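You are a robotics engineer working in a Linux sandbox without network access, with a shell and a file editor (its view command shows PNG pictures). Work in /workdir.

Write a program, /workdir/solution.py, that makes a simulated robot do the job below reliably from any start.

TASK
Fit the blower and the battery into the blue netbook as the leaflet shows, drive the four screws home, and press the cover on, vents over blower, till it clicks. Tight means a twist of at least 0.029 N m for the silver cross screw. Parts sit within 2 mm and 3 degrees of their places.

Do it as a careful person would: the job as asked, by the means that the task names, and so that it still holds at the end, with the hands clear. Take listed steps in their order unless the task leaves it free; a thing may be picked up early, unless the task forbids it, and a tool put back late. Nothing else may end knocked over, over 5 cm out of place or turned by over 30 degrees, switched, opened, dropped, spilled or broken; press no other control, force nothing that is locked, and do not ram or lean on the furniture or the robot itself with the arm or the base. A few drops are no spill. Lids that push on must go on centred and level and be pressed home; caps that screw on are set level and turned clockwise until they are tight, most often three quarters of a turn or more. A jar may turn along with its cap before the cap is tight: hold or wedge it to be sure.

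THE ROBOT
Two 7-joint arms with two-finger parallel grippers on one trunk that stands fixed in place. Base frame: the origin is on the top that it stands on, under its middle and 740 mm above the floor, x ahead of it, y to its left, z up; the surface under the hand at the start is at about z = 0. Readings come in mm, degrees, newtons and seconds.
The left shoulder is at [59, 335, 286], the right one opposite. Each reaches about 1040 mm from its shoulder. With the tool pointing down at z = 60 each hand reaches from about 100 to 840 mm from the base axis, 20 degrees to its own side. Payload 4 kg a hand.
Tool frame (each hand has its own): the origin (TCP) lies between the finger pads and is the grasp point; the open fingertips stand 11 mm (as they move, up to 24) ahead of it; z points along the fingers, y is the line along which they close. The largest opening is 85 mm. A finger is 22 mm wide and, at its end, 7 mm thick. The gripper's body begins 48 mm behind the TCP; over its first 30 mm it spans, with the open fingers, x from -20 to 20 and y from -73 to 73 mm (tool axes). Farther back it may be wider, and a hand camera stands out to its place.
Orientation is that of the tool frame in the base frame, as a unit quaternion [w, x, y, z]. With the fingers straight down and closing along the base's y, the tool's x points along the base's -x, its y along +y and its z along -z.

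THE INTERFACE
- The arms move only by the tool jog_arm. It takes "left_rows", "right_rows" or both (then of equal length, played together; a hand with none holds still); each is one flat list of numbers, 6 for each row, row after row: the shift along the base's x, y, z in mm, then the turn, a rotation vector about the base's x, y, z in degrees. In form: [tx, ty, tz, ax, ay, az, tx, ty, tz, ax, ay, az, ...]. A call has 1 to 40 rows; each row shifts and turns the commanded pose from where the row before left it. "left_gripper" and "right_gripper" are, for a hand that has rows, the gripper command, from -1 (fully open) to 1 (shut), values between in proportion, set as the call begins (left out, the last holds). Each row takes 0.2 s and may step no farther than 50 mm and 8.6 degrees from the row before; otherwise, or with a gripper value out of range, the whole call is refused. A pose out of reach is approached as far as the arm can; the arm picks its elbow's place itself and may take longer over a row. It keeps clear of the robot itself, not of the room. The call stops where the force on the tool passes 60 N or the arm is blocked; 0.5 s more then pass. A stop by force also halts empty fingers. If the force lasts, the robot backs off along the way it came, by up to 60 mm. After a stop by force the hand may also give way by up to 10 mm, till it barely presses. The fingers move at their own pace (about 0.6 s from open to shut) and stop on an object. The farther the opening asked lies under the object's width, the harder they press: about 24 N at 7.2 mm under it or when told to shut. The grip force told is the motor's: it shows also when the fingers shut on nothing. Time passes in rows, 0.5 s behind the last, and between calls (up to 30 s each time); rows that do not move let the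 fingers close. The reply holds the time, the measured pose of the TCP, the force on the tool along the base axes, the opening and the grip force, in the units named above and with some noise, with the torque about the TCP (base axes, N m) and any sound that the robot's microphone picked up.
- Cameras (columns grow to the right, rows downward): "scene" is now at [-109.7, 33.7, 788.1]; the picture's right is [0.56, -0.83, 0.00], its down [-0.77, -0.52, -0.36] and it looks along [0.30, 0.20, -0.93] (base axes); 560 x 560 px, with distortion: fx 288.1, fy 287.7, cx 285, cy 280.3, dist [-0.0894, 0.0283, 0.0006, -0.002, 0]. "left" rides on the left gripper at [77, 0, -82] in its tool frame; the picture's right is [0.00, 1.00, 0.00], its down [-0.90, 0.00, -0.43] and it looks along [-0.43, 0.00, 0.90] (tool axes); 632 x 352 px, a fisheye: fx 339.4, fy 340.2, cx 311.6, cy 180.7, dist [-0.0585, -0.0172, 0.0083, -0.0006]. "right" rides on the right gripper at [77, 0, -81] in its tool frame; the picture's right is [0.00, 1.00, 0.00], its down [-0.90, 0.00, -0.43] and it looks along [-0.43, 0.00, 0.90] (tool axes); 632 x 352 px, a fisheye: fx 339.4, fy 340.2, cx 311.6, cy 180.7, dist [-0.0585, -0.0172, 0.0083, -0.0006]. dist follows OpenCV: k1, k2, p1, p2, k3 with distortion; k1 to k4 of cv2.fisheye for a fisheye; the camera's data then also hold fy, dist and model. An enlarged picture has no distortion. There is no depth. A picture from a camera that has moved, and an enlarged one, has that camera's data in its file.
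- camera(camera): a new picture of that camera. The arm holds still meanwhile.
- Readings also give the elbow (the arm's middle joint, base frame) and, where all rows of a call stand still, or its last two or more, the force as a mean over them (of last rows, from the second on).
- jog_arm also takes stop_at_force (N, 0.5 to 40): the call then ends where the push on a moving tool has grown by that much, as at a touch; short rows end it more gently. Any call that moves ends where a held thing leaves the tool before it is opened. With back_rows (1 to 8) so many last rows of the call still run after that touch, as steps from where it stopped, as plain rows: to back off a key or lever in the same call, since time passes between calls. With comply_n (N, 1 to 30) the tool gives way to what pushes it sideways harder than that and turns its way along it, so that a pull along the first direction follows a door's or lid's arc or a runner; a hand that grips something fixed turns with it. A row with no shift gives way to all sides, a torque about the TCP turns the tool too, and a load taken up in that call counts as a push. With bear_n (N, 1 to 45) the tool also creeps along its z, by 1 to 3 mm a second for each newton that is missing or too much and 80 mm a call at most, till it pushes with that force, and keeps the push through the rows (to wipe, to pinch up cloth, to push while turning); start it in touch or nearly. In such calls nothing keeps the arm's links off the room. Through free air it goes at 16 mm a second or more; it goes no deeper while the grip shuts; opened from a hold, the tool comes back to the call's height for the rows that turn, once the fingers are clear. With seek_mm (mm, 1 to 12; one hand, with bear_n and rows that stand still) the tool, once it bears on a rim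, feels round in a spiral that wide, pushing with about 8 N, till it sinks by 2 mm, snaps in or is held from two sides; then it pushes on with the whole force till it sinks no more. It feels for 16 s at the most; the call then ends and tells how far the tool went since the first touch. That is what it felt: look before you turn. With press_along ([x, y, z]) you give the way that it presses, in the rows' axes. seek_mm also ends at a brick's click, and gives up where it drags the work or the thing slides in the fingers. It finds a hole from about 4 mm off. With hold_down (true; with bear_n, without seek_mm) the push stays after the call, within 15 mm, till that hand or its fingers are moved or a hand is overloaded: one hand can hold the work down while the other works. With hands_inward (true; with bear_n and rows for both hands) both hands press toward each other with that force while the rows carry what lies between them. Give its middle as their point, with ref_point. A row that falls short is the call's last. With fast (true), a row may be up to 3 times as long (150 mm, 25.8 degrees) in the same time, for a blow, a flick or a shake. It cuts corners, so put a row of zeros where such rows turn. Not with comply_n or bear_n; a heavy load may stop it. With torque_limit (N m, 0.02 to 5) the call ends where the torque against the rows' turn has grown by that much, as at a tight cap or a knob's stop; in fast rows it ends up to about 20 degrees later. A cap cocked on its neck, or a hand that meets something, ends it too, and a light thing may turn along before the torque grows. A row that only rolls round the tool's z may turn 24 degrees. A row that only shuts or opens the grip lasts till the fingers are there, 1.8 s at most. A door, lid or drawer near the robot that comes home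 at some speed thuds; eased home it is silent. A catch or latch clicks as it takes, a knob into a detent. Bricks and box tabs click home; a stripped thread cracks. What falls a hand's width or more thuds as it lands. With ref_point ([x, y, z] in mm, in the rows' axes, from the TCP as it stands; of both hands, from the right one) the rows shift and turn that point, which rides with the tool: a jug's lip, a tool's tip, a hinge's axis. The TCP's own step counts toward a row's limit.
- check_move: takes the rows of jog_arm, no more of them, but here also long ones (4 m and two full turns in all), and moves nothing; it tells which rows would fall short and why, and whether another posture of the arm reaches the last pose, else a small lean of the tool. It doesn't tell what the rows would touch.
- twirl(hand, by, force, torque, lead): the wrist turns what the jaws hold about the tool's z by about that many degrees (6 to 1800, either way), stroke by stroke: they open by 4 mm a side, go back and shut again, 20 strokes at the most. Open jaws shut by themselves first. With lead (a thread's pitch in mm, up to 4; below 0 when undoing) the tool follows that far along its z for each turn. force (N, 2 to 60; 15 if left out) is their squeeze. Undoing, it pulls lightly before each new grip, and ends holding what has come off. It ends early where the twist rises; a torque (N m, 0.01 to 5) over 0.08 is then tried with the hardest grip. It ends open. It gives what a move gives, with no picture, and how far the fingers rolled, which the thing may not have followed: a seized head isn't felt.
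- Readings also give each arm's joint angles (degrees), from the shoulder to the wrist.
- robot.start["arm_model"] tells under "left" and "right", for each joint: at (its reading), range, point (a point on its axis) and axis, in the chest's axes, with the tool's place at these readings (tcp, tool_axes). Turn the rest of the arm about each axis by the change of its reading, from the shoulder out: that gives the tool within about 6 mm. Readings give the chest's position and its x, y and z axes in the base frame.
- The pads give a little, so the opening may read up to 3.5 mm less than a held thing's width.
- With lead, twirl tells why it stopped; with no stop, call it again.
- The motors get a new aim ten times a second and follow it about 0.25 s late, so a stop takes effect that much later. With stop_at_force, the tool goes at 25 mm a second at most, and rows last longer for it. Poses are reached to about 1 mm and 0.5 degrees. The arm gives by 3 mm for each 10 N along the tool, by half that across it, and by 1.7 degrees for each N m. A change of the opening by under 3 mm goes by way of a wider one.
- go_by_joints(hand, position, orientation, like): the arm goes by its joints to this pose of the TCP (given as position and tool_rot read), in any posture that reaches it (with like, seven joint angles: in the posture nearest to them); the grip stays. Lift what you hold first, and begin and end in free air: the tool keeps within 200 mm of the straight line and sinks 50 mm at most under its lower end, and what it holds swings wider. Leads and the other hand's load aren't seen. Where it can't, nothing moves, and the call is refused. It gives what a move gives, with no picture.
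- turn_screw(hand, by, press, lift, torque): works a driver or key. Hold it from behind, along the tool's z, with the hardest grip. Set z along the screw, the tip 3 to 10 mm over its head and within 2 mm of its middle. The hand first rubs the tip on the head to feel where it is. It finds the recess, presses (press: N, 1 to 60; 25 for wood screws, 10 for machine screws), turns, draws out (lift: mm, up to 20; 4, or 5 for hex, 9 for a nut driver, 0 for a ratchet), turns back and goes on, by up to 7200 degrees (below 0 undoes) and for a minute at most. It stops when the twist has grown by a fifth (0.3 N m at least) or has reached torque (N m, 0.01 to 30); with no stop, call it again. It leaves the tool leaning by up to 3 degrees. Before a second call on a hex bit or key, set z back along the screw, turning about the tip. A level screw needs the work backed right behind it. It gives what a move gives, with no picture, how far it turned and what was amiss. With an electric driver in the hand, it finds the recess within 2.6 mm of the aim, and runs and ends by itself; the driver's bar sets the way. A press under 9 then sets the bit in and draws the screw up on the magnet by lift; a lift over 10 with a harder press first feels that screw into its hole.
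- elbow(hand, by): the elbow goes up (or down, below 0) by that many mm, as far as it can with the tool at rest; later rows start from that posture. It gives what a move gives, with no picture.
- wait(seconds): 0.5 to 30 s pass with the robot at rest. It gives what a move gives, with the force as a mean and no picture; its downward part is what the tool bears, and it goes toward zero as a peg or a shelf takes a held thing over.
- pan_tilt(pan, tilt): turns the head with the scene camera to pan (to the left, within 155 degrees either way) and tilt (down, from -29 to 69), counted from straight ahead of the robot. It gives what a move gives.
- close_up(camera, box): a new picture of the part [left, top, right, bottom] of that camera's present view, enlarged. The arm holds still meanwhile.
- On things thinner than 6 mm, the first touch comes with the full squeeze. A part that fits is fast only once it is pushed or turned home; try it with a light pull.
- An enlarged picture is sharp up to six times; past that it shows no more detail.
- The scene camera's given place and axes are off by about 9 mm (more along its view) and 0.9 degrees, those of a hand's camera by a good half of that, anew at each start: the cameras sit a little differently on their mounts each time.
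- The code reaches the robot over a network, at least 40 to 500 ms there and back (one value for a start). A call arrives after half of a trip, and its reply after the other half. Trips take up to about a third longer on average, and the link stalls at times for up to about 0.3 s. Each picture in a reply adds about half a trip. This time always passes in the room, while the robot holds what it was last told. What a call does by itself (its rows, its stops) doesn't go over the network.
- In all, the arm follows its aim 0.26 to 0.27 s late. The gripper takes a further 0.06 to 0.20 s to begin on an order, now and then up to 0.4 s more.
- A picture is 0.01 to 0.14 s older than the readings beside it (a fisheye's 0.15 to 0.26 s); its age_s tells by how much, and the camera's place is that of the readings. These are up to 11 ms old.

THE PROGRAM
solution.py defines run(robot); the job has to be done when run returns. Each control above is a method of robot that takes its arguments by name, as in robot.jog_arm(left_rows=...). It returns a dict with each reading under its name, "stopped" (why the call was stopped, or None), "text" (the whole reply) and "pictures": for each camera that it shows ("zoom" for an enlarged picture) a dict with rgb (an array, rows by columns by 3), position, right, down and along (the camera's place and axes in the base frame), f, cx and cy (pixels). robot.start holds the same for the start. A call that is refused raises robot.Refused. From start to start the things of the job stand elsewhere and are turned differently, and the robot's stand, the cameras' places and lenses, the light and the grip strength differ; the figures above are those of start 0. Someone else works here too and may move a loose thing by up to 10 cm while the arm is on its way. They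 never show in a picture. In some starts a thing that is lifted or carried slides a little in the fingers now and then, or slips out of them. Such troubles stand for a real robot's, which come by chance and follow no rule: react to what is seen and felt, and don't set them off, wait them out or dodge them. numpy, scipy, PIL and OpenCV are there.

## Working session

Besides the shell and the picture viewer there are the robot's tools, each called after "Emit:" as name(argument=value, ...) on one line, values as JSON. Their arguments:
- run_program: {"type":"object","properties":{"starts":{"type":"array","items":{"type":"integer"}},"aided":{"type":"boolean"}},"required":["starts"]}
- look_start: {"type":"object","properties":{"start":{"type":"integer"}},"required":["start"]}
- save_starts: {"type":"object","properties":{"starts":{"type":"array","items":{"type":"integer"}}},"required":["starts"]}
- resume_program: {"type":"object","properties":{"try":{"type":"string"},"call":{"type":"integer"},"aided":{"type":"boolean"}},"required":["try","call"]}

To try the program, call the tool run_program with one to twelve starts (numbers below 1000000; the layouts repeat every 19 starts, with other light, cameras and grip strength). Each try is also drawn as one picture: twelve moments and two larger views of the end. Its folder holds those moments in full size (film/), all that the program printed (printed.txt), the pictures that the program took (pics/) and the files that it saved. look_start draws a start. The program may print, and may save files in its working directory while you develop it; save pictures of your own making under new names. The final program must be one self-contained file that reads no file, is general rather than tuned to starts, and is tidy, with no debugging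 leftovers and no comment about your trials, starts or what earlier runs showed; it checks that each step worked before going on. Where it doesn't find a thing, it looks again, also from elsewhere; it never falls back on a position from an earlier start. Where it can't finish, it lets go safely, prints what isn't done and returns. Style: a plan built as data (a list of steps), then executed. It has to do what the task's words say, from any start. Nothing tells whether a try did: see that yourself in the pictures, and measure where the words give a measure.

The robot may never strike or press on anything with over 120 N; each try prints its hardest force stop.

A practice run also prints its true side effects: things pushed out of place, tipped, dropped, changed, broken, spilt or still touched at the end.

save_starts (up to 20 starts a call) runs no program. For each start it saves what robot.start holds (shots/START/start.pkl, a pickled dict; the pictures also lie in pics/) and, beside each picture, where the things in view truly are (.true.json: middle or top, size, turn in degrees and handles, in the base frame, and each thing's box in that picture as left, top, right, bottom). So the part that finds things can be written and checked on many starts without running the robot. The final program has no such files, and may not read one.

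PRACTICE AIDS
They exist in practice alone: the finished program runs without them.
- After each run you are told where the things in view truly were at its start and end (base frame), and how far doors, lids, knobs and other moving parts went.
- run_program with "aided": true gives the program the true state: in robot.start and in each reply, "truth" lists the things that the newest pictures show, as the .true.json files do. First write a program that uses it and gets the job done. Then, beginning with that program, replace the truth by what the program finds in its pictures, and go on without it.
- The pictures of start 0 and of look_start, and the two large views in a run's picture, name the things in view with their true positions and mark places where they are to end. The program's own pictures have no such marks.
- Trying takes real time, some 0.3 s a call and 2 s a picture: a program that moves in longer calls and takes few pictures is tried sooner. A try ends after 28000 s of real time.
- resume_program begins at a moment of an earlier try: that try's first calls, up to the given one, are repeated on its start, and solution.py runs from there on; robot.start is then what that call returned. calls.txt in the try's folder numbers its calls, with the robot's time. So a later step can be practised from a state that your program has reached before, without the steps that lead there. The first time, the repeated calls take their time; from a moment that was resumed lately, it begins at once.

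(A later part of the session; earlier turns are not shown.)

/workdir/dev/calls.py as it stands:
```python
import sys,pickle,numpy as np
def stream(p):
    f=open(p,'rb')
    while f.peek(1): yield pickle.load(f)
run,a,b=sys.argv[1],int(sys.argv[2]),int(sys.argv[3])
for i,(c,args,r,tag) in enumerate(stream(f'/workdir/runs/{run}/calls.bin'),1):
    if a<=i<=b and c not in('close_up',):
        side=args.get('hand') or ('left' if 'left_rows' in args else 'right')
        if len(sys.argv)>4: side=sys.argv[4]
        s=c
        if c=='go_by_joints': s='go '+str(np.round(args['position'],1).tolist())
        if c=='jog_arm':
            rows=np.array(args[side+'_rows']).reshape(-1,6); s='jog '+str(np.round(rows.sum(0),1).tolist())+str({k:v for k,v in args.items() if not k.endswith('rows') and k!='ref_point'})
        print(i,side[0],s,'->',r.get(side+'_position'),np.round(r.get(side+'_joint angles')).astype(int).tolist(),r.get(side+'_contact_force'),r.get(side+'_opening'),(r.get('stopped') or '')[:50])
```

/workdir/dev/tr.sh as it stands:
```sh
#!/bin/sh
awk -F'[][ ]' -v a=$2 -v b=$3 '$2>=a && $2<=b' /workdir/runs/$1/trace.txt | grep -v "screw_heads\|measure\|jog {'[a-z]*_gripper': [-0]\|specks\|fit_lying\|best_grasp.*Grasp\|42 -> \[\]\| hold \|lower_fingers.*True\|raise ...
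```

```bash
cd /workdir; grep -E "STEP|TRUE silver|TROUBLE" runs/048_start139/trace.txt | sed -n 1,48p | cut -c1-220; cat runs/051_start139/trace.txt | cut -c1-200 | head -30
```

```text
[0 p0 t0] STEP 0 look at the table | screws [] {}
[57 p26 t90] STEP 1 bring the netbook within reach | screws [('ST', 72.5, 105.7, 0.0), ('ST', 64.1, -88.4, 0.0), ('ST', 89.6, -115.6, 0.0), ('ST', 64.2, 218.2, 0.0)] {}
[70 p28 t145] STEP 2 fit the blower | screws [('ST', 72.5, 105.7, 0.0), ('ST', 64.1, -88.4, 0.0), ('ST', 89.6, -115.6, 0.0), ('ST', 64.2, 218.2, 0.0)] {}
[138 p41 t291] STEP 3 fit the battery | screws [('ST', 72.5, 105.7, 0.0), ('ST', 64.1, -88.4, 0.0), ('ST', 89.6, -115.6, 0.0), ('ST', 64.2, 218.2, 0.0)] {}
[175 p45 t366] STEP 4 stand a screw in hole 1 | screws [('ST', 72.5, 105.7, 0.0), ('ST', 64.1, -88.4, 0.0), ('ST', 89.6, -115.6, 0.0), ('ST', 64.2, 218.2, 0.0)] {}
[193 p47 t406] TROUBLE Trouble('the held thing slipped out of the fingers') at command < _cmded < hop < hop < travel < approach < carry < set_screw
[193 p47 t406] STEP 5 raise the hand clear and empty it | screws [('ST', 72.5, 105.7, 0.0), ('ST', 64.1, -88.4, 0.0), ('ST', 89.6, -115.6, 0.0), ('ST', 64.5, 218.4, 0.0)] {}
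[195 p47 t419] STEP 6 look for a missing screw | screws [('ST', 72.5, 105.7, 0.0), ('ST', 64.1, -88.4, 0.0), ('ST', 89.6, -115.6, 0.0)] {}
[200 p48 t430] STEP 7 stand stray screws on the table | screws [('ST', 72.5, 105.7, 0.0), ('ST', 64.1, -88.4, 0.0), ('ST', 89.6, -115.6, 0.0), ('LI', 111.1, 217.4, 0.0)] {}
[263 p53 t567] STEP 8 stand a screw in hole 1 | screws [('ST', 72.5, 105.7, 0.0), ('ST', 64.1, -88.4, 0.0), ('ST', 89.6, -115.6, 0.0), ('ST', 80.4, 59.9, 0.0)] {}
[298 p58 t634] STEP 9 stand a screw in hole 2 | screws [('ST', 64.1, -88.4, 0.0), ('ST', 89.6, -115.6, 0.0), ('ST', 80.4, 59.9, 0.0)] {0: 27.0}
[330 p63 t689] STEP 10 stand a screw in hole 3 | screws [('ST', 64.1, -88.4, 0.0), ('ST', 89.6, -115.6, 0.0)] {0: 27.0, 1: 27.0}
[353 p66 t728] TROUBLE Trouble('the held thing slipped out of the fingers') at command < _cmded < hop < nudge < settle < hold_at < feel < set_screw
[353 p66 t728] STEP 11 raise the hand clear and empty it | screws [('ST', 63.4, -88.2, 0.0), ('ST', 89.6, -115.6, 0.0)] {0: 27.0, 1: 27.0}
[355 p66 t731] STEP 12 look for a missing screw | screws [('ST', 89.6, -115.6, 0.0)] {0: 27.0, 1: 27.0}
[358 p67 t734] STEP 13 stand stray screws on the table | screws [('ST', 89.6, -115.6, 0.0), ('LI', 239.8, 214.1, 10.0)] {0: 27.0, 1: 27.0}
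[378 p70 t768] TROUBLE OutOfReach('the screw 6 is out of reach') at move_aside < pick < stand_stray
[378 p70 t768] STEP 14 raise the hand clear and empty it | screws [('ST', 89.6, -115.6, 0.0), ('LI', 239.8, 229.9, 10.0)] {0: 27.0, 1: 27.0}
[380 p70 t772] STEP 15 stand stray screws on the table | screws [('ST', 89.6, -115.6, 0.0), ('LI', 239.8, 229.9, 10.0)] {0: 27.0, 1: 27.0}
[459 p81 t902] TROUBLE Trouble('the screw 7 could not be gripped') at pick < move_aside < make_way < stand_stray
[459 p81 t902] STEP 16 raise the hand clear and empty it | screws [('ST', 89.6, -115.6, 0.0), ('LI', 239.7, 229.6, 10.0)] {0: 27.0}
[461 p81 t904] STEP 17 look for a missing screw | screws [('ST', 89.6, -115.6, 0.0), ('LI', 239.7, 229.6, 10.0)] {0: 27.0}
[492 p93 t954] STEP 18 stand stray screws on the table | screws [('ST', 89.6, -115.6, 0.0), ('LI', 239.7, 229.6, 10.0), ('LI', 179.6, 317.2, 18.6)] {0: 27.0}
[508 p97 t984] TROUBLE Trouble('a screw is not where it was') at locate_screw < sight < pick < stand_stray
[508 p97 t984] STEP 19 raise the hand clear and empty it | screws [('ST', 89.6, -115.6, 0.0), ('LI', 239.7, 229.6, 10.0)] {0: 27.0}
[510 p97 t987] STEP 20 look for a missing screw | screws [('ST', 89.6, -115.6, 0.0), ('LI', 239.7, 229.6, 10.0)] {0: 27.0}
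[530 p104 t1020] STEP 21 stand stray screws on the table | screws [('ST', 89.6, -115.6, 0.0), ('LI', 239.7, 229.6, 10.0), ('LI', 209.8, 236.9, 19.2)] {0: 27.0}
[539 p107 t1033] TROUBLE Trouble('a screw is not where it was') at locate_screw < stand_stray
[539 p107 t1033] STEP 22 raise the hand clear and empty it | screws [('ST', 89.6, -115.6, 0.0), ('LI', 239.7, 229.6, 10.0)] {0: 27.0}
[541 p107 t1037] STEP 23 look for a missing screw | screws [('ST', 89.6, -115.6, 0.0), ('LI', 239.7, 229.6, 10.0)] {0: 27.0}
[609 p129 t1152] STEP 24 stand stray screws on the table | screws [('ST', 89.6, -115.6, 0.0), ('LI', 236.7, 229.8, 10.0)] {0: 27.0}
[616 p131 t1166] TROUBLE OutOfReach('the screw 6 is out of reach') at move_aside < pick < stand_stray
[616 p131 t1166] STEP 25 raise the hand clear and empty it | screws [('ST', 89.6, -115.6, 0.0), ('LI', 240.2, 231.1, 10.0)] {0: 27.0}
[618 p131 t1170] STEP 26 stand stray screws on the table | screws [('ST', 89.6, -115.6, 0.0), ('LI', 240.2, 231.1, 10.0)] {0: 27.0}
[687 p142 t1327] TROUBLE Trouble('the screw 10 could not be gripped') at pick < move_aside < make_way < stand_stray
[687 p142 t1327] STEP 27 raise the hand clear and empty it | screws [('ST', 89.6, -115.6, 0.0), ('LI', 240.1, 231.1, 10.0)] {}
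[689 p142 t1330] STEP 28 stand stray screws on the table | screws [('ST', 89.6, -115.6, 0.0), ('LI', 240.1, 231.1, 10.0)] {}
[723 p146 t1410] STEP 29 stand stray screws on the table | screws [('ST', 89.6, -115.6, 0.0), ('LI', 239.6, 230.7, 10.0)] {}
[732 p149 t1422] TROUBLE Trouble('a screw is not where it was') at locate_screw < stand_stray
[732 p149 t1422] STEP 30 raise the hand clear and empty it | screws [('ST', 89.6, -115.6, 0.0)] {}
[734 p149 t1426] STEP 31 look for a missing screw | screws [('ST', 89.6, -115.6, 0.0)] {}
[770 p162 t1478] STEP 32 stand stray screws on the table | screws [('ST', 89.6, -115.6, 0.0), ('LI', 274.6, 175.6, 18.0)] {}
[817 p170 t1569] TROUBLE OutOfReach('the screw 11 is out of reach') at pick < move_aside < pick < stand_stray
[817 p170 t1569] STEP 33 raise the hand clear and empty it | screws [('ST', 89.6, -115.6, 0.0), ('LI', 267.2, 184.5, 12.6)] {}
[819 p170 t1573] STEP 34 stand stray screws on the table | screws [('ST', 89.6, -115.6, 0.0), ('LI', 267.2, 184.5, 12.6)] {}
[822 p171 t1576] STEP 35 fit the battery | screws [('ST', 89.6, -115.6, 0.0)] {}
[885 p182 t1670] TROUBLE Trouble('the screw 12 could not be gripped') at pick < move_aside < pick < bring < fit_part
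[885 p182 t1670] STEP 36 raise the hand clear and empty it | screws [('ST', 89.6, -115.6, 0.0), ('ST', 143.4, 57.7, 20.0)] {}
[3 p1 t778]   screws_in p0 [234.2, 360.8, 15.0] 16 -> []
[6 p2 t782]   screws_in p1 [234.2, 360.8, 15.0] 16 -> []
[9 p3 t786]   screws_in p2 [234.2, 360.8, 15.0] 16 -> []
[10 p3 t788]   jog {'right_gripper': 0.227699530516432} [271.9, 296.5, 91.4, 119.9, 160.2] j3,7 [-2.0, 68.0] open 32.9 [-0.3, -0.4, 0.3] [-0.03, 0.04, -0.04] 
[13 p3 t794] END wall 337 cpu 2 MB 398 {'go_by_joints': (6, 6), 'wait': (3, 1), 'close_up': (3, 3), 'jog_arm': (1, 1)}
```

```bash
cd /workdir; for r in runs/04[5-9]_* runs/050*; do grep -H -A3 "lower_fingers SCREW_LIES\|lower_fingers SCREW_ON" $r/trace.txt | grep -E "lower_fingers|jog|hold|take" | sed 's/runs.//; s/.trace.txt.//' | cut -c1-170 ; done | head -120
```

```text
045_start103[429 p97 t852]   lower_fingers SCREW_LIES [316.6, 321.4, 37.5, -110.5, 180.0] -> True
045_start103[430 p97 t854]   jog {'left_gripper': 1.0} [317.3, 321.6, 36.7, -110.2, 179.8] j3,7 [0.0, 110.0] open 12.5 [-0.1, 0.1, 0.1] [0.02, -0.03, -0.02] 
045_start103[431 p97 t855]   hold screw 7 [-8.5, -0.5, 24.9, 90.0, 180.0] -> None
045_start103[449 p99 t886]   lower_fingers SCREW_LIES [419.8, 319.8, 24.9, -145.1, 180.0] -> True
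045_start103[450 p99 t888]   jog {'left_gripper': 1.0} [420.3, 320.0, 24.2, -145.1, 179.9] j3,7 [-2.0, 140.0] open 12.5 [-0.5, 0.7, -0.1] [0.01, 0.03, 0.01] 
045_start103[451 p99 t889]   hold screw 7 [0.0, -0.5, 24.9, 90.0, 180.0] -> None
045_start103[470 p100 t925]   lower_fingers SCREW_LIES [422.8, 416.8, 23.4, -100.5, 125.0] -> True
045_start103[471 p100 t926]   jog {'left_gripper': 1.0} [423.3, 416.9, 23.0, -100.5, 124.8] j3,7 [-3.0, 160.0] open 7.2 [0.3, 0.9, -1.1] [0.0, -0.02, 0.01] 
045_start103[472 p100 t927]   hold screw 7 [-4.8, 0.0, 31.2, 180.0, 160.0] -> None
045_start107[210 p40 t349]   lower_fingers SCREW_ON_ITS_HEAD [318.9, 198.5, 37.8, 150.0, 180.0] -> True
045_start107[211 p40 t350]   jog {'right_gripper': 1.0} [319.7, 198.2, 40.0, 150.2, 179.9] j3,7 [-2.0, 85.0] open 3.2 [-0.4, 0.3, 1.6] [0.01, 0.02, 0.0] 
045_start107[212 p40 t351]   jog {'right_gripper': 0.647887323943662} [319.4, 197.7, 38.6, 150.2, 179.8] j3,7 [-2.0, 85.0] open 14.8 [0.1, -0.2, 1.1] [-0.02, -0.02, 0.02]
045_start107[213 p40 t352]   take screw 5 -> False
045_start107[220 p41 t364]   lower_fingers SCREW_ON_ITS_HEAD [318.3, 197.1, 37.8, 165.0, 180.0] -> True
045_start107[221 p41 t365]   jog {'right_gripper': 1.0} [318.7, 197.9, 40.3, 165.2, 179.7] j3,7 [0.0, 102.0] open 3.2 [-0.5, -0.4, 3.0] [-0.02, 0.01, 0.01] 
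045_start107[222 p41 t366]   jog {'right_gripper': 0.647887323943662} [317.8, 197.2, 38.8, 165.2, 179.7] j3,7 [0.0, 102.0] open 14.8 [1.3, -0.6, 1.0] [0.02, -0.03, 0.0] 
045_start107[223 p41 t367]   take screw 5 -> False
045_start107[230 p42 t378]   lower_fingers SCREW_ON_ITS_HEAD [318.1, 196.2, 37.8, 180.0, 180.0] -> True
045_start107[231 p42 t379]   jog {'right_gripper': 1.0} [318.5, 196.4, 41.3, 180.0, 179.7] j3,7 [-2.0, 114.0] open 3.4 [0.1, -1.2, 4.1] [-0.01, -0.02, -0.01] 
045_start107[232 p42 t381]   jog {'right_gripper': 0.647887323943662} [318.5, 196.4, 41.2, 180.0, 179.9] j3,7 [-2.0, 115.0] open 14.8 [-0.2, 0.1, -0.7] [0.01, 0.0, 0.01] 
045_start107[233 p42 t382]   take screw 5 -> False
045_start107[240 p43 t396]   lower_fingers SCREW_ON_ITS_HEAD [319.4, 198.4, 43.7, 165.0, 180.0] -> True
045_start107[241 p43 t398]   jog {'right_gripper': 1.0} [319.0, 198.8, 40.2, 165.1, 179.8] j3,7 [0.0, 102.0] open 3.2 [0.0, -0.2, 2.7] [0.02, -0.04, -0.05] 
045_start107[242 p43 t399]   hold screw 5 [-12.5, 0.0, 23.0, -0.0, 125.0] -> None
045_start107[287 p49 t497]   lower_fingers SCREW_LIES [417.0, 92.9, 24.1, -84.1, 128.0] -> True
045_start107[288 p49 t503]   jog {'left_gripper': 1.0} [416.9, 93.1, 23.9, -84.1, 127.9] j3,7 [-2.0, 3.0] open 7.4 [0.9, -0.5, 0.0] [0.03, 0.04, 0.0] 
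045_start107[289 p49 t504]   hold screw 5 [-3.8, 0.0, 31.8, 180.0, 157.0] -> None
045_start107[372 p60 t651]   lower_fingers SCREW_LIES [394.4, 176.0, 26.9, -178.3, 180.0] -> True
045_start107[373 p60 t652]   jog {'left_gripper': 1.0} [394.9, 175.6, 26.2, -178.3, 179.7] j3,7 [-5.0, 146.0] open 7.5 [0.5, 0.6, 0.6] [-0.04, 0.0, 0.01] 
045_start107[374 p60 t654]   hold screw 6 [5.5, -0.0, 24.9, -0.0, 180.0] -> None
045_start107[392 p61 t694]   lower_fingers SCREW_LIES [416.3, 103.2, 24.1, 77.9, 128.0] -> True
045_start107[393 p61 t696]   jog {'left_gripper': 1.0} [415.7, 103.2, 23.6, 77.9, 128.0] j3,7 [5.0, -153.0] open 7.2 [0.2, 0.5, -0.4] [0.01, 0.01, 0.0] 
045_start107[394 p61 t697]   hold screw 6 [-3.8, 0.0, 31.8, 180.0, 157.0] -> None
045_start109[156 p42 t287]   lower_fingers SCREW_LIES [211.6, 218.1, 42.1, 87.3, 180.0] -> True
045_start109[157 p42 t288]   jog {'right_gripper': 1.0} [212.0, 218.1, 43.6, 87.2, 179.8] j3,7 [-2.0, 12.0] open 0.0 [0.1, -0.2, 0.1] [0.0, 0.01, 0.0] 
045_start109[158 p42 t290]   jog {'right_gripper': 0.647887323943662} [212.1, 218.1, 43.6, 87.2, 179.8] j3,7 [-2.0, 12.0] open 14.9 [-0.5, 0.3, 0.1] [0.01, 0.0, 0.03] 
045_start109[159 p42 t291]   take screw 6 -> False
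045_start109[166 p43 t303]   lower_fingers SCREW_LIES [211.5, 209.8, 42.1, 87.1, 180.0] -> True
045_start109[167 p43 t304]   jog {'right_gripper': 1.0} [211.9, 209.9, 43.5, 87.2, 179.9] j3,7 [-1.0, 12.0] open 0.2 [-0.2, 0.9, 0.1] [0.04, -0.04, 0.02] 
045_start109[168 p43 t305]   jog {'right_gripper': 0.647887323943662} [212.0, 209.9, 43.6, 87.2, 179.9] j3,7 [-1.0, 12.0] open 14.7 [-0.1, 0.1, 1.2] [0.01, -0.01, 0.0] 
045_start109[169 p43 t306]   take screw 6 -> False
045_start109[176 p44 t319]   lower_fingers SCREW_LIES [212.1, 216.9, 42.1, 112.1, 180.0] -> True
045_start109[177 p44 t320]   jog {'right_gripper': 1.0} [212.3, 217.0, 43.7, 112.0, 179.8] j3,7 [-0.0, 38.0] open 0.0 [-0.8, -0.8, -0.3] [-0.01, -0.03, -0.01] 
045_start109[178 p44 t321]   jog {'right_gripper': 0.647887323943662} [212.2, 217.0, 43.8, 112.0, 179.8] j3,7 [-0.0, 38.0] open 15.0 [-0.2, -0.1, -0.1] [-0.01, 0.0, -0.03
045_start109[179 p44 t322]   take screw 6 -> False
045_start109[189 p46 t338]   lower_fingers SCREW_LIES [212.6, 229.0, 42.1, 86.6, 180.0] -> True
045_start109[190 p46 t340]   jog {'right_gripper': 1.0} [212.7, 228.9, 43.7, 86.7, 179.8] j3,7 [-1.0, 12.0] open 0.1 [0.1, 0.0, -0.1] [-0.02, -0.01, 0.02] 
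045_start109[191 p46 t341]   jog {'right_gripper': 0.647887323943662} [212.7, 228.9, 43.8, 86.7, 179.7] j3,7 [-1.0, 12.0] open 14.9 [-1.3, -1.0, -0.1] [0.0, 0.02, -0.02] 
045_start109[192 p46 t342]   take screw 6 -> False
045_start109[199 p47 t356]   lower_fingers SCREW_LIES [212.3, 216.7, 42.1, 62.1, 180.0] -> True
045_start109[200 p47 t357]   jog {'right_gripper': 1.0} [212.5, 216.8, 43.7, 62.2, 179.9] j3,7 [0.0, -12.0] open 0.0 [0.2, -0.5, 0.2] [-0.01, 0.0, -0.01] 
045_start109[201 p47 t358]   jog {'right_gripper': 0.647887323943662} [212.5, 216.8, 43.8, 62.2, 179.9] j3,7 [0.0, -12.0] open 14.8 [-0.9, -0.5, 0.5] [-0.02, 0.02, 0.02] 
045_start109[202 p47 t359]   take screw 6 -> False
045_start109[232 p53 t414]   lower_fingers SCREW_LIES [152.0, 250.4, 27.3, -53.5, 155.0] -> True
045_start109[233 p53 t415]   jog {'right_gripper': 1.0} [152.2, 250.7, 26.7, -53.3, 155.0] j3,7 [-2.0, -87.0] open 7.3 [0.5, -0.1, -0.7] [0.0, 0.01, 0.01] 
045_start109[234 p53 t417]   hold screw 5 [7.2, 0.0, 26.7, -0.0, 155.0] -> None
045_start109[251 p54 t451]   lower_fingers SCREW_LIES [146.1, 105.3, 24.8, 112.9, 131.0] -> True
045_start109[252 p54 t452]   jog {'right_gripper': 1.0} [146.4, 105.4, 24.3, 112.6, 131.0] j3,7 [-2.0, 12.0] open 7.1 [0.2, -0.4, 0.8] [0.03, -0.01, 0.0] 
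045_start109[253 p54 t453]   hold screw 5 [-2.7, 0.0, 32.2, 180.0, 154.0] -> None
045_start109[282 p57 t507]   lower_fingers SCREW_LIES [156.7, 132.5, 24.8, -146.8, 131.0] -> True
045_start109[283 p57 t508]   jog {'right_gripper': 1.0} [157.1, 132.6, 24.2, -147.0, 131.0] j3,7 [-4.0, 154.0] open 7.0 [1.1, 0.4, -0.8] [-0.02, -0.01, -0.03] 
045_start109[311 p60 t563]   lower_fingers SCREW_LIES [159.9, 125.9, 24.8, -164.4, 131.0] -> True
045_start109[312 p60 t564]   jog {'right_gripper': 1.0} [160.3, 126.1, 24.3, -164.3, 131.2] j3,7 [-5.0, 149.0] open 7.4 [-0.5, -0.3, 0.0] [0.01, -0.03, 0.04] 
045_start109[313 p60 t566]   hold screw 5 [-2.7, 0.0, 32.2, 180.0, 154.0] -> None
045_start109[314 p60 t567]   take screw 5 -> True
045_start115[597 p138 t1151]   lower_fingers SCREW_LIES [267.3, 329.7, 40.6, -85.0, 125.0] -> True
045_start115[598 p138 t1152]   jog {'left_gripper': 1.0} [267.6, 329.9, 42.4, -85.0, 125.0] j3,7 [-29.0, 153.0] open 7.3 [0.2, -0.1, -0.5] [-0.01, -0.02, 0.03] 
045_start115[599 p138 t1154]   hold screw 8 [-4.8, 0.0, 31.2, 180.0, 160.0] -> None
045_start115[628 p142 t1209]   lower_fingers SCREW_LIES [386.8, 439.1, 24.9, 5.2, 180.0] -> True
045_start115[629 p142 t1210]   jog {'left_gripper': 1.0} [387.1, 439.6, 24.0, 5.0, 180.0] j3,7 [-1.0, 12.0] open 7.1 [-0.3, -0.3, -0.7] [-0.01, 0.0, -0.01] 
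045_start115[630 p142 t1212]   hold screw 8 [-3.0, 0.0, 24.9, -0.0, 180.0] -> None
045_start115[647 p143 t1252]   lower_fingers SCREW_LIES [452.5, 488.5, 24.8, -141.8, 131.0] -> True
045_start115[648 p143 t1253]   jog {'left_gripper': 1.0} [452.5, 487.9, 24.3, -141.9, 131.2] j3,7 [-25.0, 159.0] open 7.3 [0.6, 0.0, 0.3] [-0.01, -0.02, -0.01] 
045_start115[649 p143 t1254]   hold screw 8 [-2.7, 0.0, 32.2, 180.0, 154.0] -> None
045_start118[292 p61 t575]   lower_fingers SCREW_LIES [203.0, -84.7, 24.8, -41.6, 131.0] -> True
045_start118[293 p61 t576]   jog {'right_gripper': 1.0} [202.8, -84.3, 24.3, -41.5, 131.1] j3,7 [-48.0, 163.0] open 7.0 [0.1, 0.6, 1.0] [0.01, 0.0, 0.01] 
045_start118[294 p61 t578]   hold screw 5 [-2.7, 0.0, 32.2, 180.0, 154.0] -> None
045_start118[434 p88 t869]   lower_fingers SCREW_LIES [65.6, 152.1, 24.8, 152.0, 131.0] -> True
045_start118[435 p88 t870]   jog {'right_gripper': 1.0} [65.1, 151.9, 24.4, 151.9, 131.2] j3,7 [-4.0, 158.0] open 7.0 [0.1, 0.7, 0.1] [0.03, 0.02, -0.03] 
045_start118[436 p88 t872]   hold screw 6 [-2.7, 0.0, 32.2, 180.0, 154.0] -> None
045_start118[583 p121 t1134]   lower_fingers SCREW_LIES [174.7, -117.1, 24.8, -91.0, 131.0] -> True
045_start118[584 p121 t1135]   jog {'left_gripper': 1.0} [174.5, -116.9, 34.2, -90.8, 131.0] j3,7 [-3.0, 12.0] open 0.0 [-0.3, 0.0, 0.3] [0.02, -0.02, -0.02] 
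045_start118[585 p121 t1136]   jog {'left_gripper': 0.647887323943662} [174.5, -116.9, 34.3, -90.9, 131.0] j3,7 [-3.0, 12.0] open 14.7 [0.6, -0.7, 0.2] [-0.02, 0.0, 0.0] 
045_start118[586 p121 t1137]   take screw 9 -> False
045_start118[603 p123 t1166]   lower_fingers SCREW_LIES [190.8, -132.7, 24.9, -131.4, 180.0] -> True
045_start118[604 p123 t1167]   jog {'left_gripper': 1.0} [191.4, -132.8, 34.3, -131.3, 179.9] j3,7 [-2.0, 56.0] open 0.2 [-0.9, 0.4, -0.2] [0.0, -0.01, 0.0] 
045_start118[605 p123 t1168]   jog {'left_gripper': 0.647887323943662} [191.4, -132.9, 34.4, -131.3, 179.9] j3,7 [-2.0, 56.0] open 14.5 [0.6, -0.2, -0.1] [0.0, 0.02, -0.0
045_start118[606 p123 t1169]   take screw 9 -> False
045_start118[614 p124 t1183]   lower_fingers SCREW_LIES [187.6, -140.2, 24.9, -136.1, 180.0] -> True
045_start118[615 p124 t1184]   jog {'left_gripper': 1.0} [188.0, -139.6, 33.7, -136.1, 179.9] j3,7 [-1.0, 61.0] open 0.0 [0.1, 0.0, 0.9] [-0.05, 0.03, 0.01] 
045_start118[616 p124 t1185]   jog {'left_gripper': 0.5211267605633803} [188.0, -139.6, 33.8, -136.1, 179.9] j3,7 [-1.0, 61.0] open 20.0 [0.3, -0.4, 0.9] [-0.05, 0.01, 0.
045_start118[617 p124 t1186]   take screw 9 -> False
045_start118[628 p126 t1204]   lower_fingers SCREW_LIES [179.1, -139.4, 24.9, -115.1, 180.0] -> True
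045_start118[629 p126 t1205]   jog {'left_gripper': 1.0} [180.1, -140.8, 34.1, -115.0, 179.9] j3,7 [-2.0, 38.0] open 0.0 [0.3, -0.4, -0.1] [0.02, 0.0, -0.02] 
045_start118[630 p126 t1206]   jog {'left_gripper': 0.647887323943662} [180.1, -140.8, 34.2, -115.0, 179.9] j3,7 [-2.0, 38.0] open 14.8 [-0.1, -0.6, 0.1] [0.0, -0.01, -0.
045_start118[671 p136 t1268]   lower_fingers SCREW_LIES [145.4, -133.0, 24.9, -25.6, 180.0] -> True
045_start118[672 p136 t1269]   jog {'left_gripper': 1.0} [145.9, -133.5, 34.1, -25.8, 179.7] j3,7 [1.0, -53.0] open 0.0 [0.8, 0.3, 0.4] [-0.01, 0.0, 0.04] 
045_start118[673 p136 t1270]   jog {'left_gripper': 0.647887323943662} [145.8, -133.4, 34.2, -25.8, 179.7] j3,7 [1.0, -53.0] open 14.6 [-0.8, -0.8, 0.9] [0.02, -0.01, 0.0
045_start118[674 p136 t1271]   take screw 11 -> False
045_start118[682 p137 t1284]   lower_fingers SCREW_LIES [153.1, -136.9, 24.9, -25.3, 180.0] -> True
045_start118[683 p137 t1285]   jog {'left_gripper': 1.0} [152.7, -136.9, 34.2, -25.4, 179.7] j3,7 [0.0, -53.0] open 0.0 [0.1, 0.8, 0.2] [0.0, 0.0, 0.0] 
045_start118[684 p137 t1286]   jog {'left_gripper': 0.647887323943662} [153.1, -137.0, 34.3, -25.4, 179.7] j3,7 [0.0, -53.0] open 14.7 [-0.4, 0.2, 0.2] [-0.04, -0.01, 0.0
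045_start118[685 p137 t1287]   take screw 11 -> False
045_start118[693 p138 t1308]   lower_fingers SCREW_LIES [146.0, -133.2, 24.9, 154.2, 180.0] -> True
045_start118[694 p138 t1310]   jog {'left_gripper': 1.0} [145.5, -133.0, 34.1, 154.2, 179.7] j3,7 [-3.0, 123.0] open 0.1 [-0.4, -0.3, -0.8] [-0.01, -0.01, 0.0] 
045_start118[695 p138 t1311]   jog {'left_gripper': 0.647887323943662} [145.7, -133.1, 34.2, 154.2, 179.8] j3,7 [-3.0, 123.0] open 14.9 [0.3, -0.2, 0.3] [0.0, 0.01, -0.01
045_start118[696 p138 t1312]   take screw 11 -> False
045_start118[707 p140 t1328]   lower_fingers SCREW_LIES [158.1, -133.7, 24.9, 124.2, 180.0] -> True
045_start118[708 p140 t1330]   jog {'left_gripper': 1.0} [158.0, -133.6, 33.9, 124.1, 179.9] j3,7 [-6.0, 152.0] open 0.0 [-0.1, -1.0, 0.2] [-0.04, 0.01, 0.0] 
045_start118[709 p140 t1331]   jog {'left_gripper': 0.647887323943662} [158.1, -133.6, 34.1, 124.1, 179.9] j3,7 [-6.0, 152.0] open 14.9 [-0.3, -0.2, 1.3] [0.0, -0.06, 0.0
045_start118[710 p140 t1332]   take screw 11 -> False
045_start118[718 p141 t1347]   lower_fingers SCREW_LIES [165.4, -136.1, 24.9, -147.4, 180.0] -> True
045_start118[719 p141 t1348]   jog {'left_gripper': 1.0} [165.7, -136.1, 34.0, -147.5, 179.8] j3,7 [-3.0, 68.0] open 0.0 [0.0, 0.3, 0.2] [-0.01, -0.02, 0.0] 
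045_start118[720 p141 t1350]   jog {'left_gripper': 0.647887323943662} [165.7, -136.2, 34.1, -147.5, 179.8] j3,7 [-3.0, 68.0] open 14.8 [-0.4, 0.3, 1.0] [-0.02, -0.03, -0
045_start118[721 p141 t1351]   take screw 11 -> False
045_start118[737 p144 t1377]   lower_fingers SCREW_LIES [165.3, -121.3, 24.9, -76.6, 180.0] -> True
045_start118[738 p144 t1378]   jog {'left_gripper': 1.0} [165.1, -121.8, 34.2, -76.5, 179.6] j3,7 [-1.0, -0.0] open 0.1 [0.2, -0.6, 0.1] [0.04, -0.02, 0.04] 
045_start118[739 p144 t1379]   jog {'left_gripper': 0.647887323943662} [166.0, -121.9, 34.4, -76.5, 179.6] j3,7 [-1.0, -0.0] open 14.8 [0.1, 0.5, 0.7] [-0.06, -0.01, -0.0
045_start118[740 p144 t1380]   take screw 11 -> False
045_start118[751 p146 t1397]   lower_fingers SCREW_LIES [154.4, -133.0, 24.9, -44.4, 180.0] -> True
```

```bash
cd /workdir; dev/tr.sh 048_start133 1660 1800 210
```

```text
[1661 p300 t2906]   search COVER [p299] -> Fit([177, 555.6, 16, 115.3, 0] 0.99 0.97)
[1669 p301 t2918]   jog {'left_gripper': 1.0} [107.8, 527.8, 49.3, -64.8, 169.9] open 10.1 [0.1, -0.1, 0.6] [-0.04, 0.02, 0.03] 
[1671 p301 t2921]   take cover -> True
[1683 p302 t2977]   feel [286.5, 201.1, 19, -90.1, 0] 12 -> 1.79
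[1684 p302 t2979]    !! jog_arm heard: snap
[1684 p302 t2979]   jog {'bear_n': 8, 'press_along': [0, 0, -1]} [286.4, 202, 20.1, -90.3, 0.2] open 10.3 [-0.4, 1.3, 8.2] [-0.02, 0.02, 0] 
[1686 p302 t2981]    !! jog_arm heard: pop
[1690 p303 t2985]   search COVER [p302] -> Fit([286.3, 200.9, 20, -90.3, 0] 0.99 0.98)
[1690 p303 t2985]   sits cover -> True
[1690 p303 t2985] STEP 51 press the cover till it clicks | [] {0: 22.4, 1: 22.5, 2: 22.1, 3: 22.6}
[1691 p303 t2987]   jog {'left_gripper': 1.0} [286.5, 140.5, 264.3, 89.9, 170.1] open 0.1 [-0.1, 1.2, 0.5] [-0.01, -0.02, 0.03] 
[1693 p303 t2994]   jog {'stop_at_force': 4} [288.6, 197.4, 51.8, 119.6, 169.8] open 0.1 [0, 0.4, 1] [0.04, -0.03, -0.01] stopped in row 18 (left hand): the force on the tool changed
[1694 p303 t2996]    !! jog_arm heard: snap
[1694 p303 t2996]   jog {'bear_n': 20, 'press_along': [0, 0, -1]} [288.8, 197.3, 50.5, 119.5, 170] open 0.1 [-1.7, 2.3, 19.7] [-0.09, -0.03, 0] 
[1696 p303 t2998]    !! go_by_joints heard: pop
[1696 p303 t2998]   free_place cover -> [176.9, 555.6, 16, 115.3, 0]
[1699 p304 t3002]   search COVER [p303] -> Fit([286.2, 201.1, 20, -90.1, 0] 0.99 0.82)
[1706 p305 t3020]    !! jog_arm heard: snap
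[1706 p305 t3020]   jog {'left_gripper': 1.0} [360.2, 196.9, 52.9, -90.2, 169.8] open 10.0 [0.4, -0.8, 0.4] [0.06, -0.04, -0.01] 
[1707 p305 t3021]   jog {'stop_at_force': 4} [360.1, 196.9, 52.9, -90.2, 169.8] open 10.0 [0.6, -0.1, -0.5] [0.15, -0.03, 0.15] stopped in row 3 (left hand): the force on the tool changed 
[1709 p305 t3024]   take cover -> False
[1712 p306 t3027]   search COVER [p305] -> Fit([286.5, 201.6, 20, -90.2, 0] 0.99 0.97)
[1719 p307 t3046]   jog {'left_gripper': 1.0} [360, 197.3, 53.1, 89.9, 169.8] open 10.1 [-0.5, 0.3, 1.4] [-0.05, -0.01, -0.04] 
[1720 p307 t3048]   jog {'stop_at_force': 4} [360.1, 197.2, 53.1, 89.9, 169.8] open 10.1 [-1.1, 0.8, -0.9] [-0.11, 0.04, -0.12] stopped in row 3 (left hand): the force on the tool changed 
[1721 p307 t3049]    !! jog_arm heard: pop
[1722 p307 t3050]   take cover -> False
[1725 p308 t3054]   search COVER [p307] -> Fit([286.4, 200.8, 20, -90.1, 0] 0.99 0.98)
[1732 p309 t3065]    !! jog_arm heard: snap
[1732 p309 t3065]   jog {'left_gripper': 1.0} [220.1, 197.1, 52.8, 89.7, 170] open 10.1 [-1.5, 0.5, 1] [0.02, -0.02, -0.02] 
[1733 p309 t3066]   jog {'stop_at_force': 4} [220.1, 197.2, 52.8, 89.7, 170] open 10.1 [0.2, 0, 1] [0.1, 0, -0.04] stopped in row 2 (left hand): the force on the tool changed 
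[1735 p309 t3068]   take cover -> False
[1738 p310 t3072]   search COVER [p309] -> Fit([286.4, 200.9, 20, -90.1, 0] 0.99 0.85)
[1745 p311 t3088]   jog {'left_gripper': 1.0} [219.8, 196.8, 53, -90.2, 169.9] open 9.8 [-0.3, -0.7, 0.9] [0.09, -0.04, 0.18] 
[1746 p311 t3090]   jog {'stop_at_force': 4} [219.8, 196.9, 53, -90.2, 170] open 9.8 [0.4, -0.5, -0.7] [0.09, -0.04, 0.01] stopped in row 3 (left hand): the force on the tool changed 
[1748 p311 t3092]   take cover -> False
[1751 p312 t3096]   search COVER [p311] -> Fit([286.3, 201.8, 20, -90.2, 0] 0.99 0.98)
[1759 p313 t3108]   jog {'left_gripper': 1.0} [360, 192.5, 53.6, -90.4, 159.9] open 10.2 [-0.3, 0.4, 0.4] [-0.08, 0, 0.02] 
[1760 p313 t3109]   jog {'stop_at_force': 4} [360.1, 192.8, 53.6, -90.2, 160] open 10.2 [-0.6, -0.4, 0.1] [0.06, -0.02, 0.04] stopped in row 3 (left hand): the force on the tool changed 
[1762 p313 t3111]   take cover -> False
[1762 p313 t3111] TROUBLE Trouble('the cover could not be gripped') at pick < move_aside < take_cover_off < press_cover
[1764 p313 t3114] STEP 53 lay the cover on | [] {0: 22.4, 1: 22.5, 2: 22.1, 3: 22.6}
[1767 p314 t3118]   search COVER [p313] -> Fit([286.6, 201.7, 20, -90.1, 0] 0.99 0.98)
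[1767 p314 t3118]   sits cover -> True
[1767 p314 t3118] STEP 54 press the cover till it clicks | [] {0: 22.4, 1: 22.5, 2: 22.1, 3: 22.6}
[1768 p314 t3120]   jog {'left_gripper': 1.0} [270.4, 260.9, 263.8, -75.1, 170] open 0.2 [-0.2, 0, -1.2] [0, 0.02, -0.01] 
[1770 p314 t3128]   jog {'stop_at_force': 4} [288.9, 205.4, 50.9, -120.1, 169.9] open 0.2 [-0.9, -1, 0.5] [-0.02, 0.01, 0.01] stopped in row 18 (left hand): the force on the tool changed
[1771 p314 t3129]   jog {'bear_n': 20, 'press_along': [0, 0, -1]} [288.8, 205.4, 50.5, -120.3, 170] open 0.2 [-2.9, 0.6, 22.7] [0.14, -0.04, 0] 
[1773 p314 t3132] STEP 55 take the hands away | [] {0: 22.4, 1: 22.5, 2: 22.1, 3: 22.6}
[1776 p314 t3138] END wall 2882 cpu 230 MB 528 {'go_by_joints': (784, 905), 'pan_tilt': (3, 2), 'camera': (3, 4), 'close_up': (314, 318), 'wait': (252, 169), 'jog_arm': (420, 1165)}
```

```bash
cd /workdir; dev/tr.sh 048_start133 176 345 190 | head -90
```

```text
[176 p76 t335] TROUBLE Trouble('the held thing slipped out of the fingers') at command < _cmded < hop < travel < approach < carry < bring < fit_part
[178 p76 t337] STEP 6 fit the blower | [('ST', 132, 125, 0.0), ('ST', 116.8, -67.7, 0.0), ('ST', 240.5, -82.2, 0.0), ('ST', 76.3, -204.8, 0.0), ('ST', 197, -457.2, 0.0), ('ST', 197, -479, 0.
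[181 p77 t341]   search BLOWER [p76] -> Fit([408, 198.2, 10.3, 69.9, 23.9] 0.95 0.94)
[184 p78 t344]   search BLOWER [p77] -> Fit([407.9, 198.1, 10.7, 69.9, 23.8] 0.89 0.95)
[192 p79 t358]   jog {'right_gripper': 1.0} [397.1, 210, 43.3, -21.1, 166.6] open 49.2 [0.5, 0.3, -0.3] [-0.05, 0.01, 0.02] 
[194 p79 t360]   take blower -> True
[201 p80 t379]   feel [328.9, 285.1, 10, -90.2, 0] 10 -> 4.28
[206 p80 t384]   feel [329.6, 285.1, 10, -90.2, 0] 6.28 -> 6.04
[209 p80 t389]   feel [329.2, 285.7, 10, -90.2, 0] 8.04 -> 3.89
[211 p80 t393]   feel [328.5, 285.7, 10, -90.2, 0] 5.89 -> 2.09
[213 p80 t396]   feel [328.2, 285.1, 10, -90.2, 0] 4.09 -> 2.09
[218 p80 t401]   feel [328.5, 284.5, 10, -90.2, 0] 4.09 -> 3.39
[220 p80 t405]   feel [329.2, 284.5, 10, -90.2, 0] 5.39 -> 2.19
[225 p80 t410]   feel [330.3, 285.1, 10, -90.2, 0] 4.19 -> 4.14
[230 p80 t416]   feel [330, 285.9, 10, -90.2, 0] 6.14 -> 2.39
[235 p80 t421]   feel [329.3, 286.4, 10, -90.2, 0] 4.39 -> 3.74
[240 p80 t427]   feel [328.5, 286.4, 10, -90.2, 0] 5.74 -> 2.24
[242 p80 t430]   feel [327.8, 285.9, 10, -90.2, 0] 4.24 -> 2.14
[247 p80 t436]   feel [327.5, 285.1, 10, -90.2, 0] 4.14 -> 1.94
[252 p80 t443]   feel [327.8, 284.2, 10, -90.2, 0] 3.94 -> 1.64
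[257 p80 t449]   feel [328.5, 283.7, 10, -90.2, 0] 3.64 -> 2.04
[262 p80 t455]   feel [329.3, 283.7, 10, -90.2, 0] 4.04 -> 3.54
[265 p80 t458]   feel [330, 284.2, 10, -90.2, 0] 5.54 -> 4.74
[266 p80 t459] TROUBLE Trouble("the blower doesn't go into its bay") at fit_part
[267 p80 t460]   free_place blower -> [400, 420, 0, 179.8, 0]
[276 p81 t477]   feel [400, 420, 0, 179.8, 0] 8 -> 0.44
[278 p81 t479] STEP 8 fit the blower | [('ST', 132, 125, 0.0), ('ST', 116.8, -67.7, 0.0), ('ST', 240.5, -82.2, 0.0), ('ST', 76.3, -204.8, 0.0), ('ST', 197, -457.2, 0.0), ('ST', 197, -479, 0.
[281 p82 t482]   search BLOWER [p81] -> Fit([400.3, 419.6, 0, -179.9, 0] 0.97 0.95)
[288 p83 t493]   jog {'right_gripper': 1.0} [400.8, 394.6, 26.3, 90, 163.7] open 49.1 [0.3, 0.2, 0] [0.05, 0, 0.03] 
[290 p83 t496]   take blower -> True
[299 p84 t510]   feel [329.9, 284.4, 10, -90.4, 0] 10 -> 7.22
[302 p84 t514]   feel [330.6, 284.4, 10, -90.4, 0] 9.22 -> 7.22
[304 p84 t518]   feel [330.3, 285, 10, -90.4, 0] 9.22 -> 7.22
[307 p84 t522]   feel [329.6, 285, 10, -90.4, 0] 9.22 -> 5.48
[310 p84 t526]   feel [329.2, 284.4, 10, -90.4, 0] 7.48 -> 5.82
[313 p84 t529]   feel [329.6, 283.8, 10, -90.4, 0] 7.82 -> 6.37
[316 p84 t533]   feel [330.3, 283.8, 10, -90.4, 0] 8.37 -> 7.22
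[320 p84 t538]   feel [331.3, 284.4, 10, -90.4, 0] 9.22 -> 7.22
[323 p84 t542]   feel [331.1, 285.2, 10, -90.4, 0] 9.22 -> 7.22
[325 p84 t545]   feel [330.4, 285.7, 10, -90.4, 0] 9.22 -> 7.02
[328 p84 t548] TROUBLE Trouble('the held thing slipped out of the fingers') at command < _cmded < jog < _jogged < touch < feel < ease_in < fit_part
[330 p84 t550] STEP 10 fit the blower | [('ST', 132, 125, 0.0), ('ST', 116.8, -67.7, 0.0), ('ST', 240.5, -82.2, 0.0), ('ST', 76.3, -204.8, 0.0), ('ST', 197, -457.2, 0.0), ('ST', 197, -479, 0
[333 p85 t553]   search BLOWER [p84] -> Fit([328.7, 284.5, 10, -90.4, 0] 0.97 0.87)
[342 p86 t566]   jog {'right_gripper': 1.0} [347.8, 284.5, 34.2, 179.5, 179.8] open 48.8 [0, 0.3, -0.3] [-0.01, 0.03, 0] 
[344 p86 t568]   take blower -> True
```

```bash
cd /workdir; for r in runs/04[4-8]_*; do echo -n "$r: "; grep -oE "heard: (snap|pop)" $r/trace.txt | tr '\n' ' ' | sed 's/heard: //g'; echo; done; cd dev; python3 calls.py 048_start133 1682 1696 | cut -c1-220; python3 calls.py 048_start134 -22 -1 | cut -c1-200
```

```text
runs/044_start104: 
runs/044_start105: 
runs/044_start106: 
runs/044_start108: 
runs/044_start110: 
runs/044_start111: 
runs/044_start116: 
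runs/044_start118: 
runs/045_start101: snap 
runs/045_start102: 
runs/045_start103: snap 
runs/045_start104: 
runs/045_start107: snap 
runs/045_start109: 
runs/045_start110: 
runs/045_start111: snap 
runs/045_start115: snap 
runs/045_start116: 
runs/045_start118: 
runs/045_start119: snap 
runs/046_start120: snap 
runs/046_start121: snap 
runs/046_start122: 
runs/046_start123: snap 
runs/046_start124: snap 
runs/046_start125: snap 
runs/046_start126: snap pop snap 
runs/046_start127: snap 
runs/046_start128: snap 
runs/046_start129: snap pop snap 
runs/047_start122: 
runs/048_start130: 
runs/048_start131: 
runs/048_start132: snap 
runs/048_start133: snap pop snap pop snap pop snap 
runs/048_start134: snap 
runs/048_start135: 
runs/048_start136: snap 
runs/048_start137: snap 
runs/048_start138: snap pop snap 
runs/048_start139: 
1682 l go [363.0, 196.1, 66.1] -> [362.8, 196.2, 66.2] [33, 34, 7, 115, 2, 44, -119] [-0.1, -1.3, -0.9] 10.3 
1683 l jog [0.0, 0.0, -15.0, 0.0, 0.0, 0.0]{'stop_at_force': 3} -> [363.6, 196.5, 55.7] [33, 35, 7, 115, 2, 43, -119] [0.6, 0.6, 0.1] 10.3 stopped in row 21 (left hand): the force on the to
1684 l jog [0.0, 0.0, 0.0, 0.0, 0.0, 0.0]{'bear_n': 8, 'press_along': [0, 0, -1]} -> [363.4, 196.6, 55.0] [33, 35, 7, 115, 2, 43, -118] [-0.4, 1.3, 8.2] 10.3 
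1685 l go [363.4, 196.6, 55.0] -> [363.4, 196.6, 55.0] [34, 35, 8, 115, 1, 42, -117] [0.1, 0.4, -0.1] 10.3 
1686 l jog [0.0, 0.0, 0.0, 0.0, 0.0, 0.0]{'left_gripper': 0.5469483568075117} -> [363.4, 196.6, 54.9] [34, 35, 8, 115, 1, 42, -117] [-0.3, -0.4, 0.2] 18.9 
1687 l go [363.4, 196.6, 84.9] -> [363.8, 196.4, 85.8] [33, 32, 7, 114, 2, 48, -118] [-0.5, 1.2, 0.4] 18.9 
1688 l go [286.3, 140.3, 264.2] -> [286.5, 140.2, 264.6] [47, 6, 0, 109, 7, 72, -139] [-0.3, 0.0, 0.3] 18.9 
1689 r wait -> [295.0, -329.7, 1016.3] [0, -25, 0, 45, 0, 60, -10] [-0.2, 0.5, 0.0] 30.1 
1691 l jog [0.0, 0.0, 0.0, 0.0, 0.0, 0.0]{'left_gripper': 1.0} -> [286.5, 140.5, 264.3] [47, 6, 0, 109, 7, 72, -139] [-0.1, 1.2, 0.5] 0.1 
1692 l go [288.4, 197.2, 66.9] -> [288.5, 196.9, 66.8] [37, 27, 2, 130, 6, 32, -159] [-0.1, -0.2, 0.6] 0.1 
1693 l jog [0.0, 0.0, -22.0, 0.0, 0.0, 0.0]{'stop_at_force': 4} -> [288.6, 197.4, 51.8] [39, 29, 5, 131, 4, 29, -157] [0.0, 0.4, 1.0] 0.1 stopped in row 18 (left hand): the force on the to
1694 l jog [0.0, 0.0, 0.0, 0.0, 0.0, 0.0]{'bear_n': 20, 'press_along': [0, 0, -1]} -> [288.8, 197.3, 50.5] [39, 30, 5, 131, 4, 28, -157] [-1.7, 2.3, 19.7] 0.1 
1695 l go [288.8, 197.3, 50.5] -> [288.8, 197.2, 50.9] [40, 30, 7, 131, 2, 29, -154] [0.0, 0.1, 1.5] 0.1 
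1696 l go [288.8, 197.2, 80.9] -> [288.6, 197.1, 81.2] [41, 24, 8, 130, 2, 35, -154] [0.0, -0.1, 0.6] 0.1 
```

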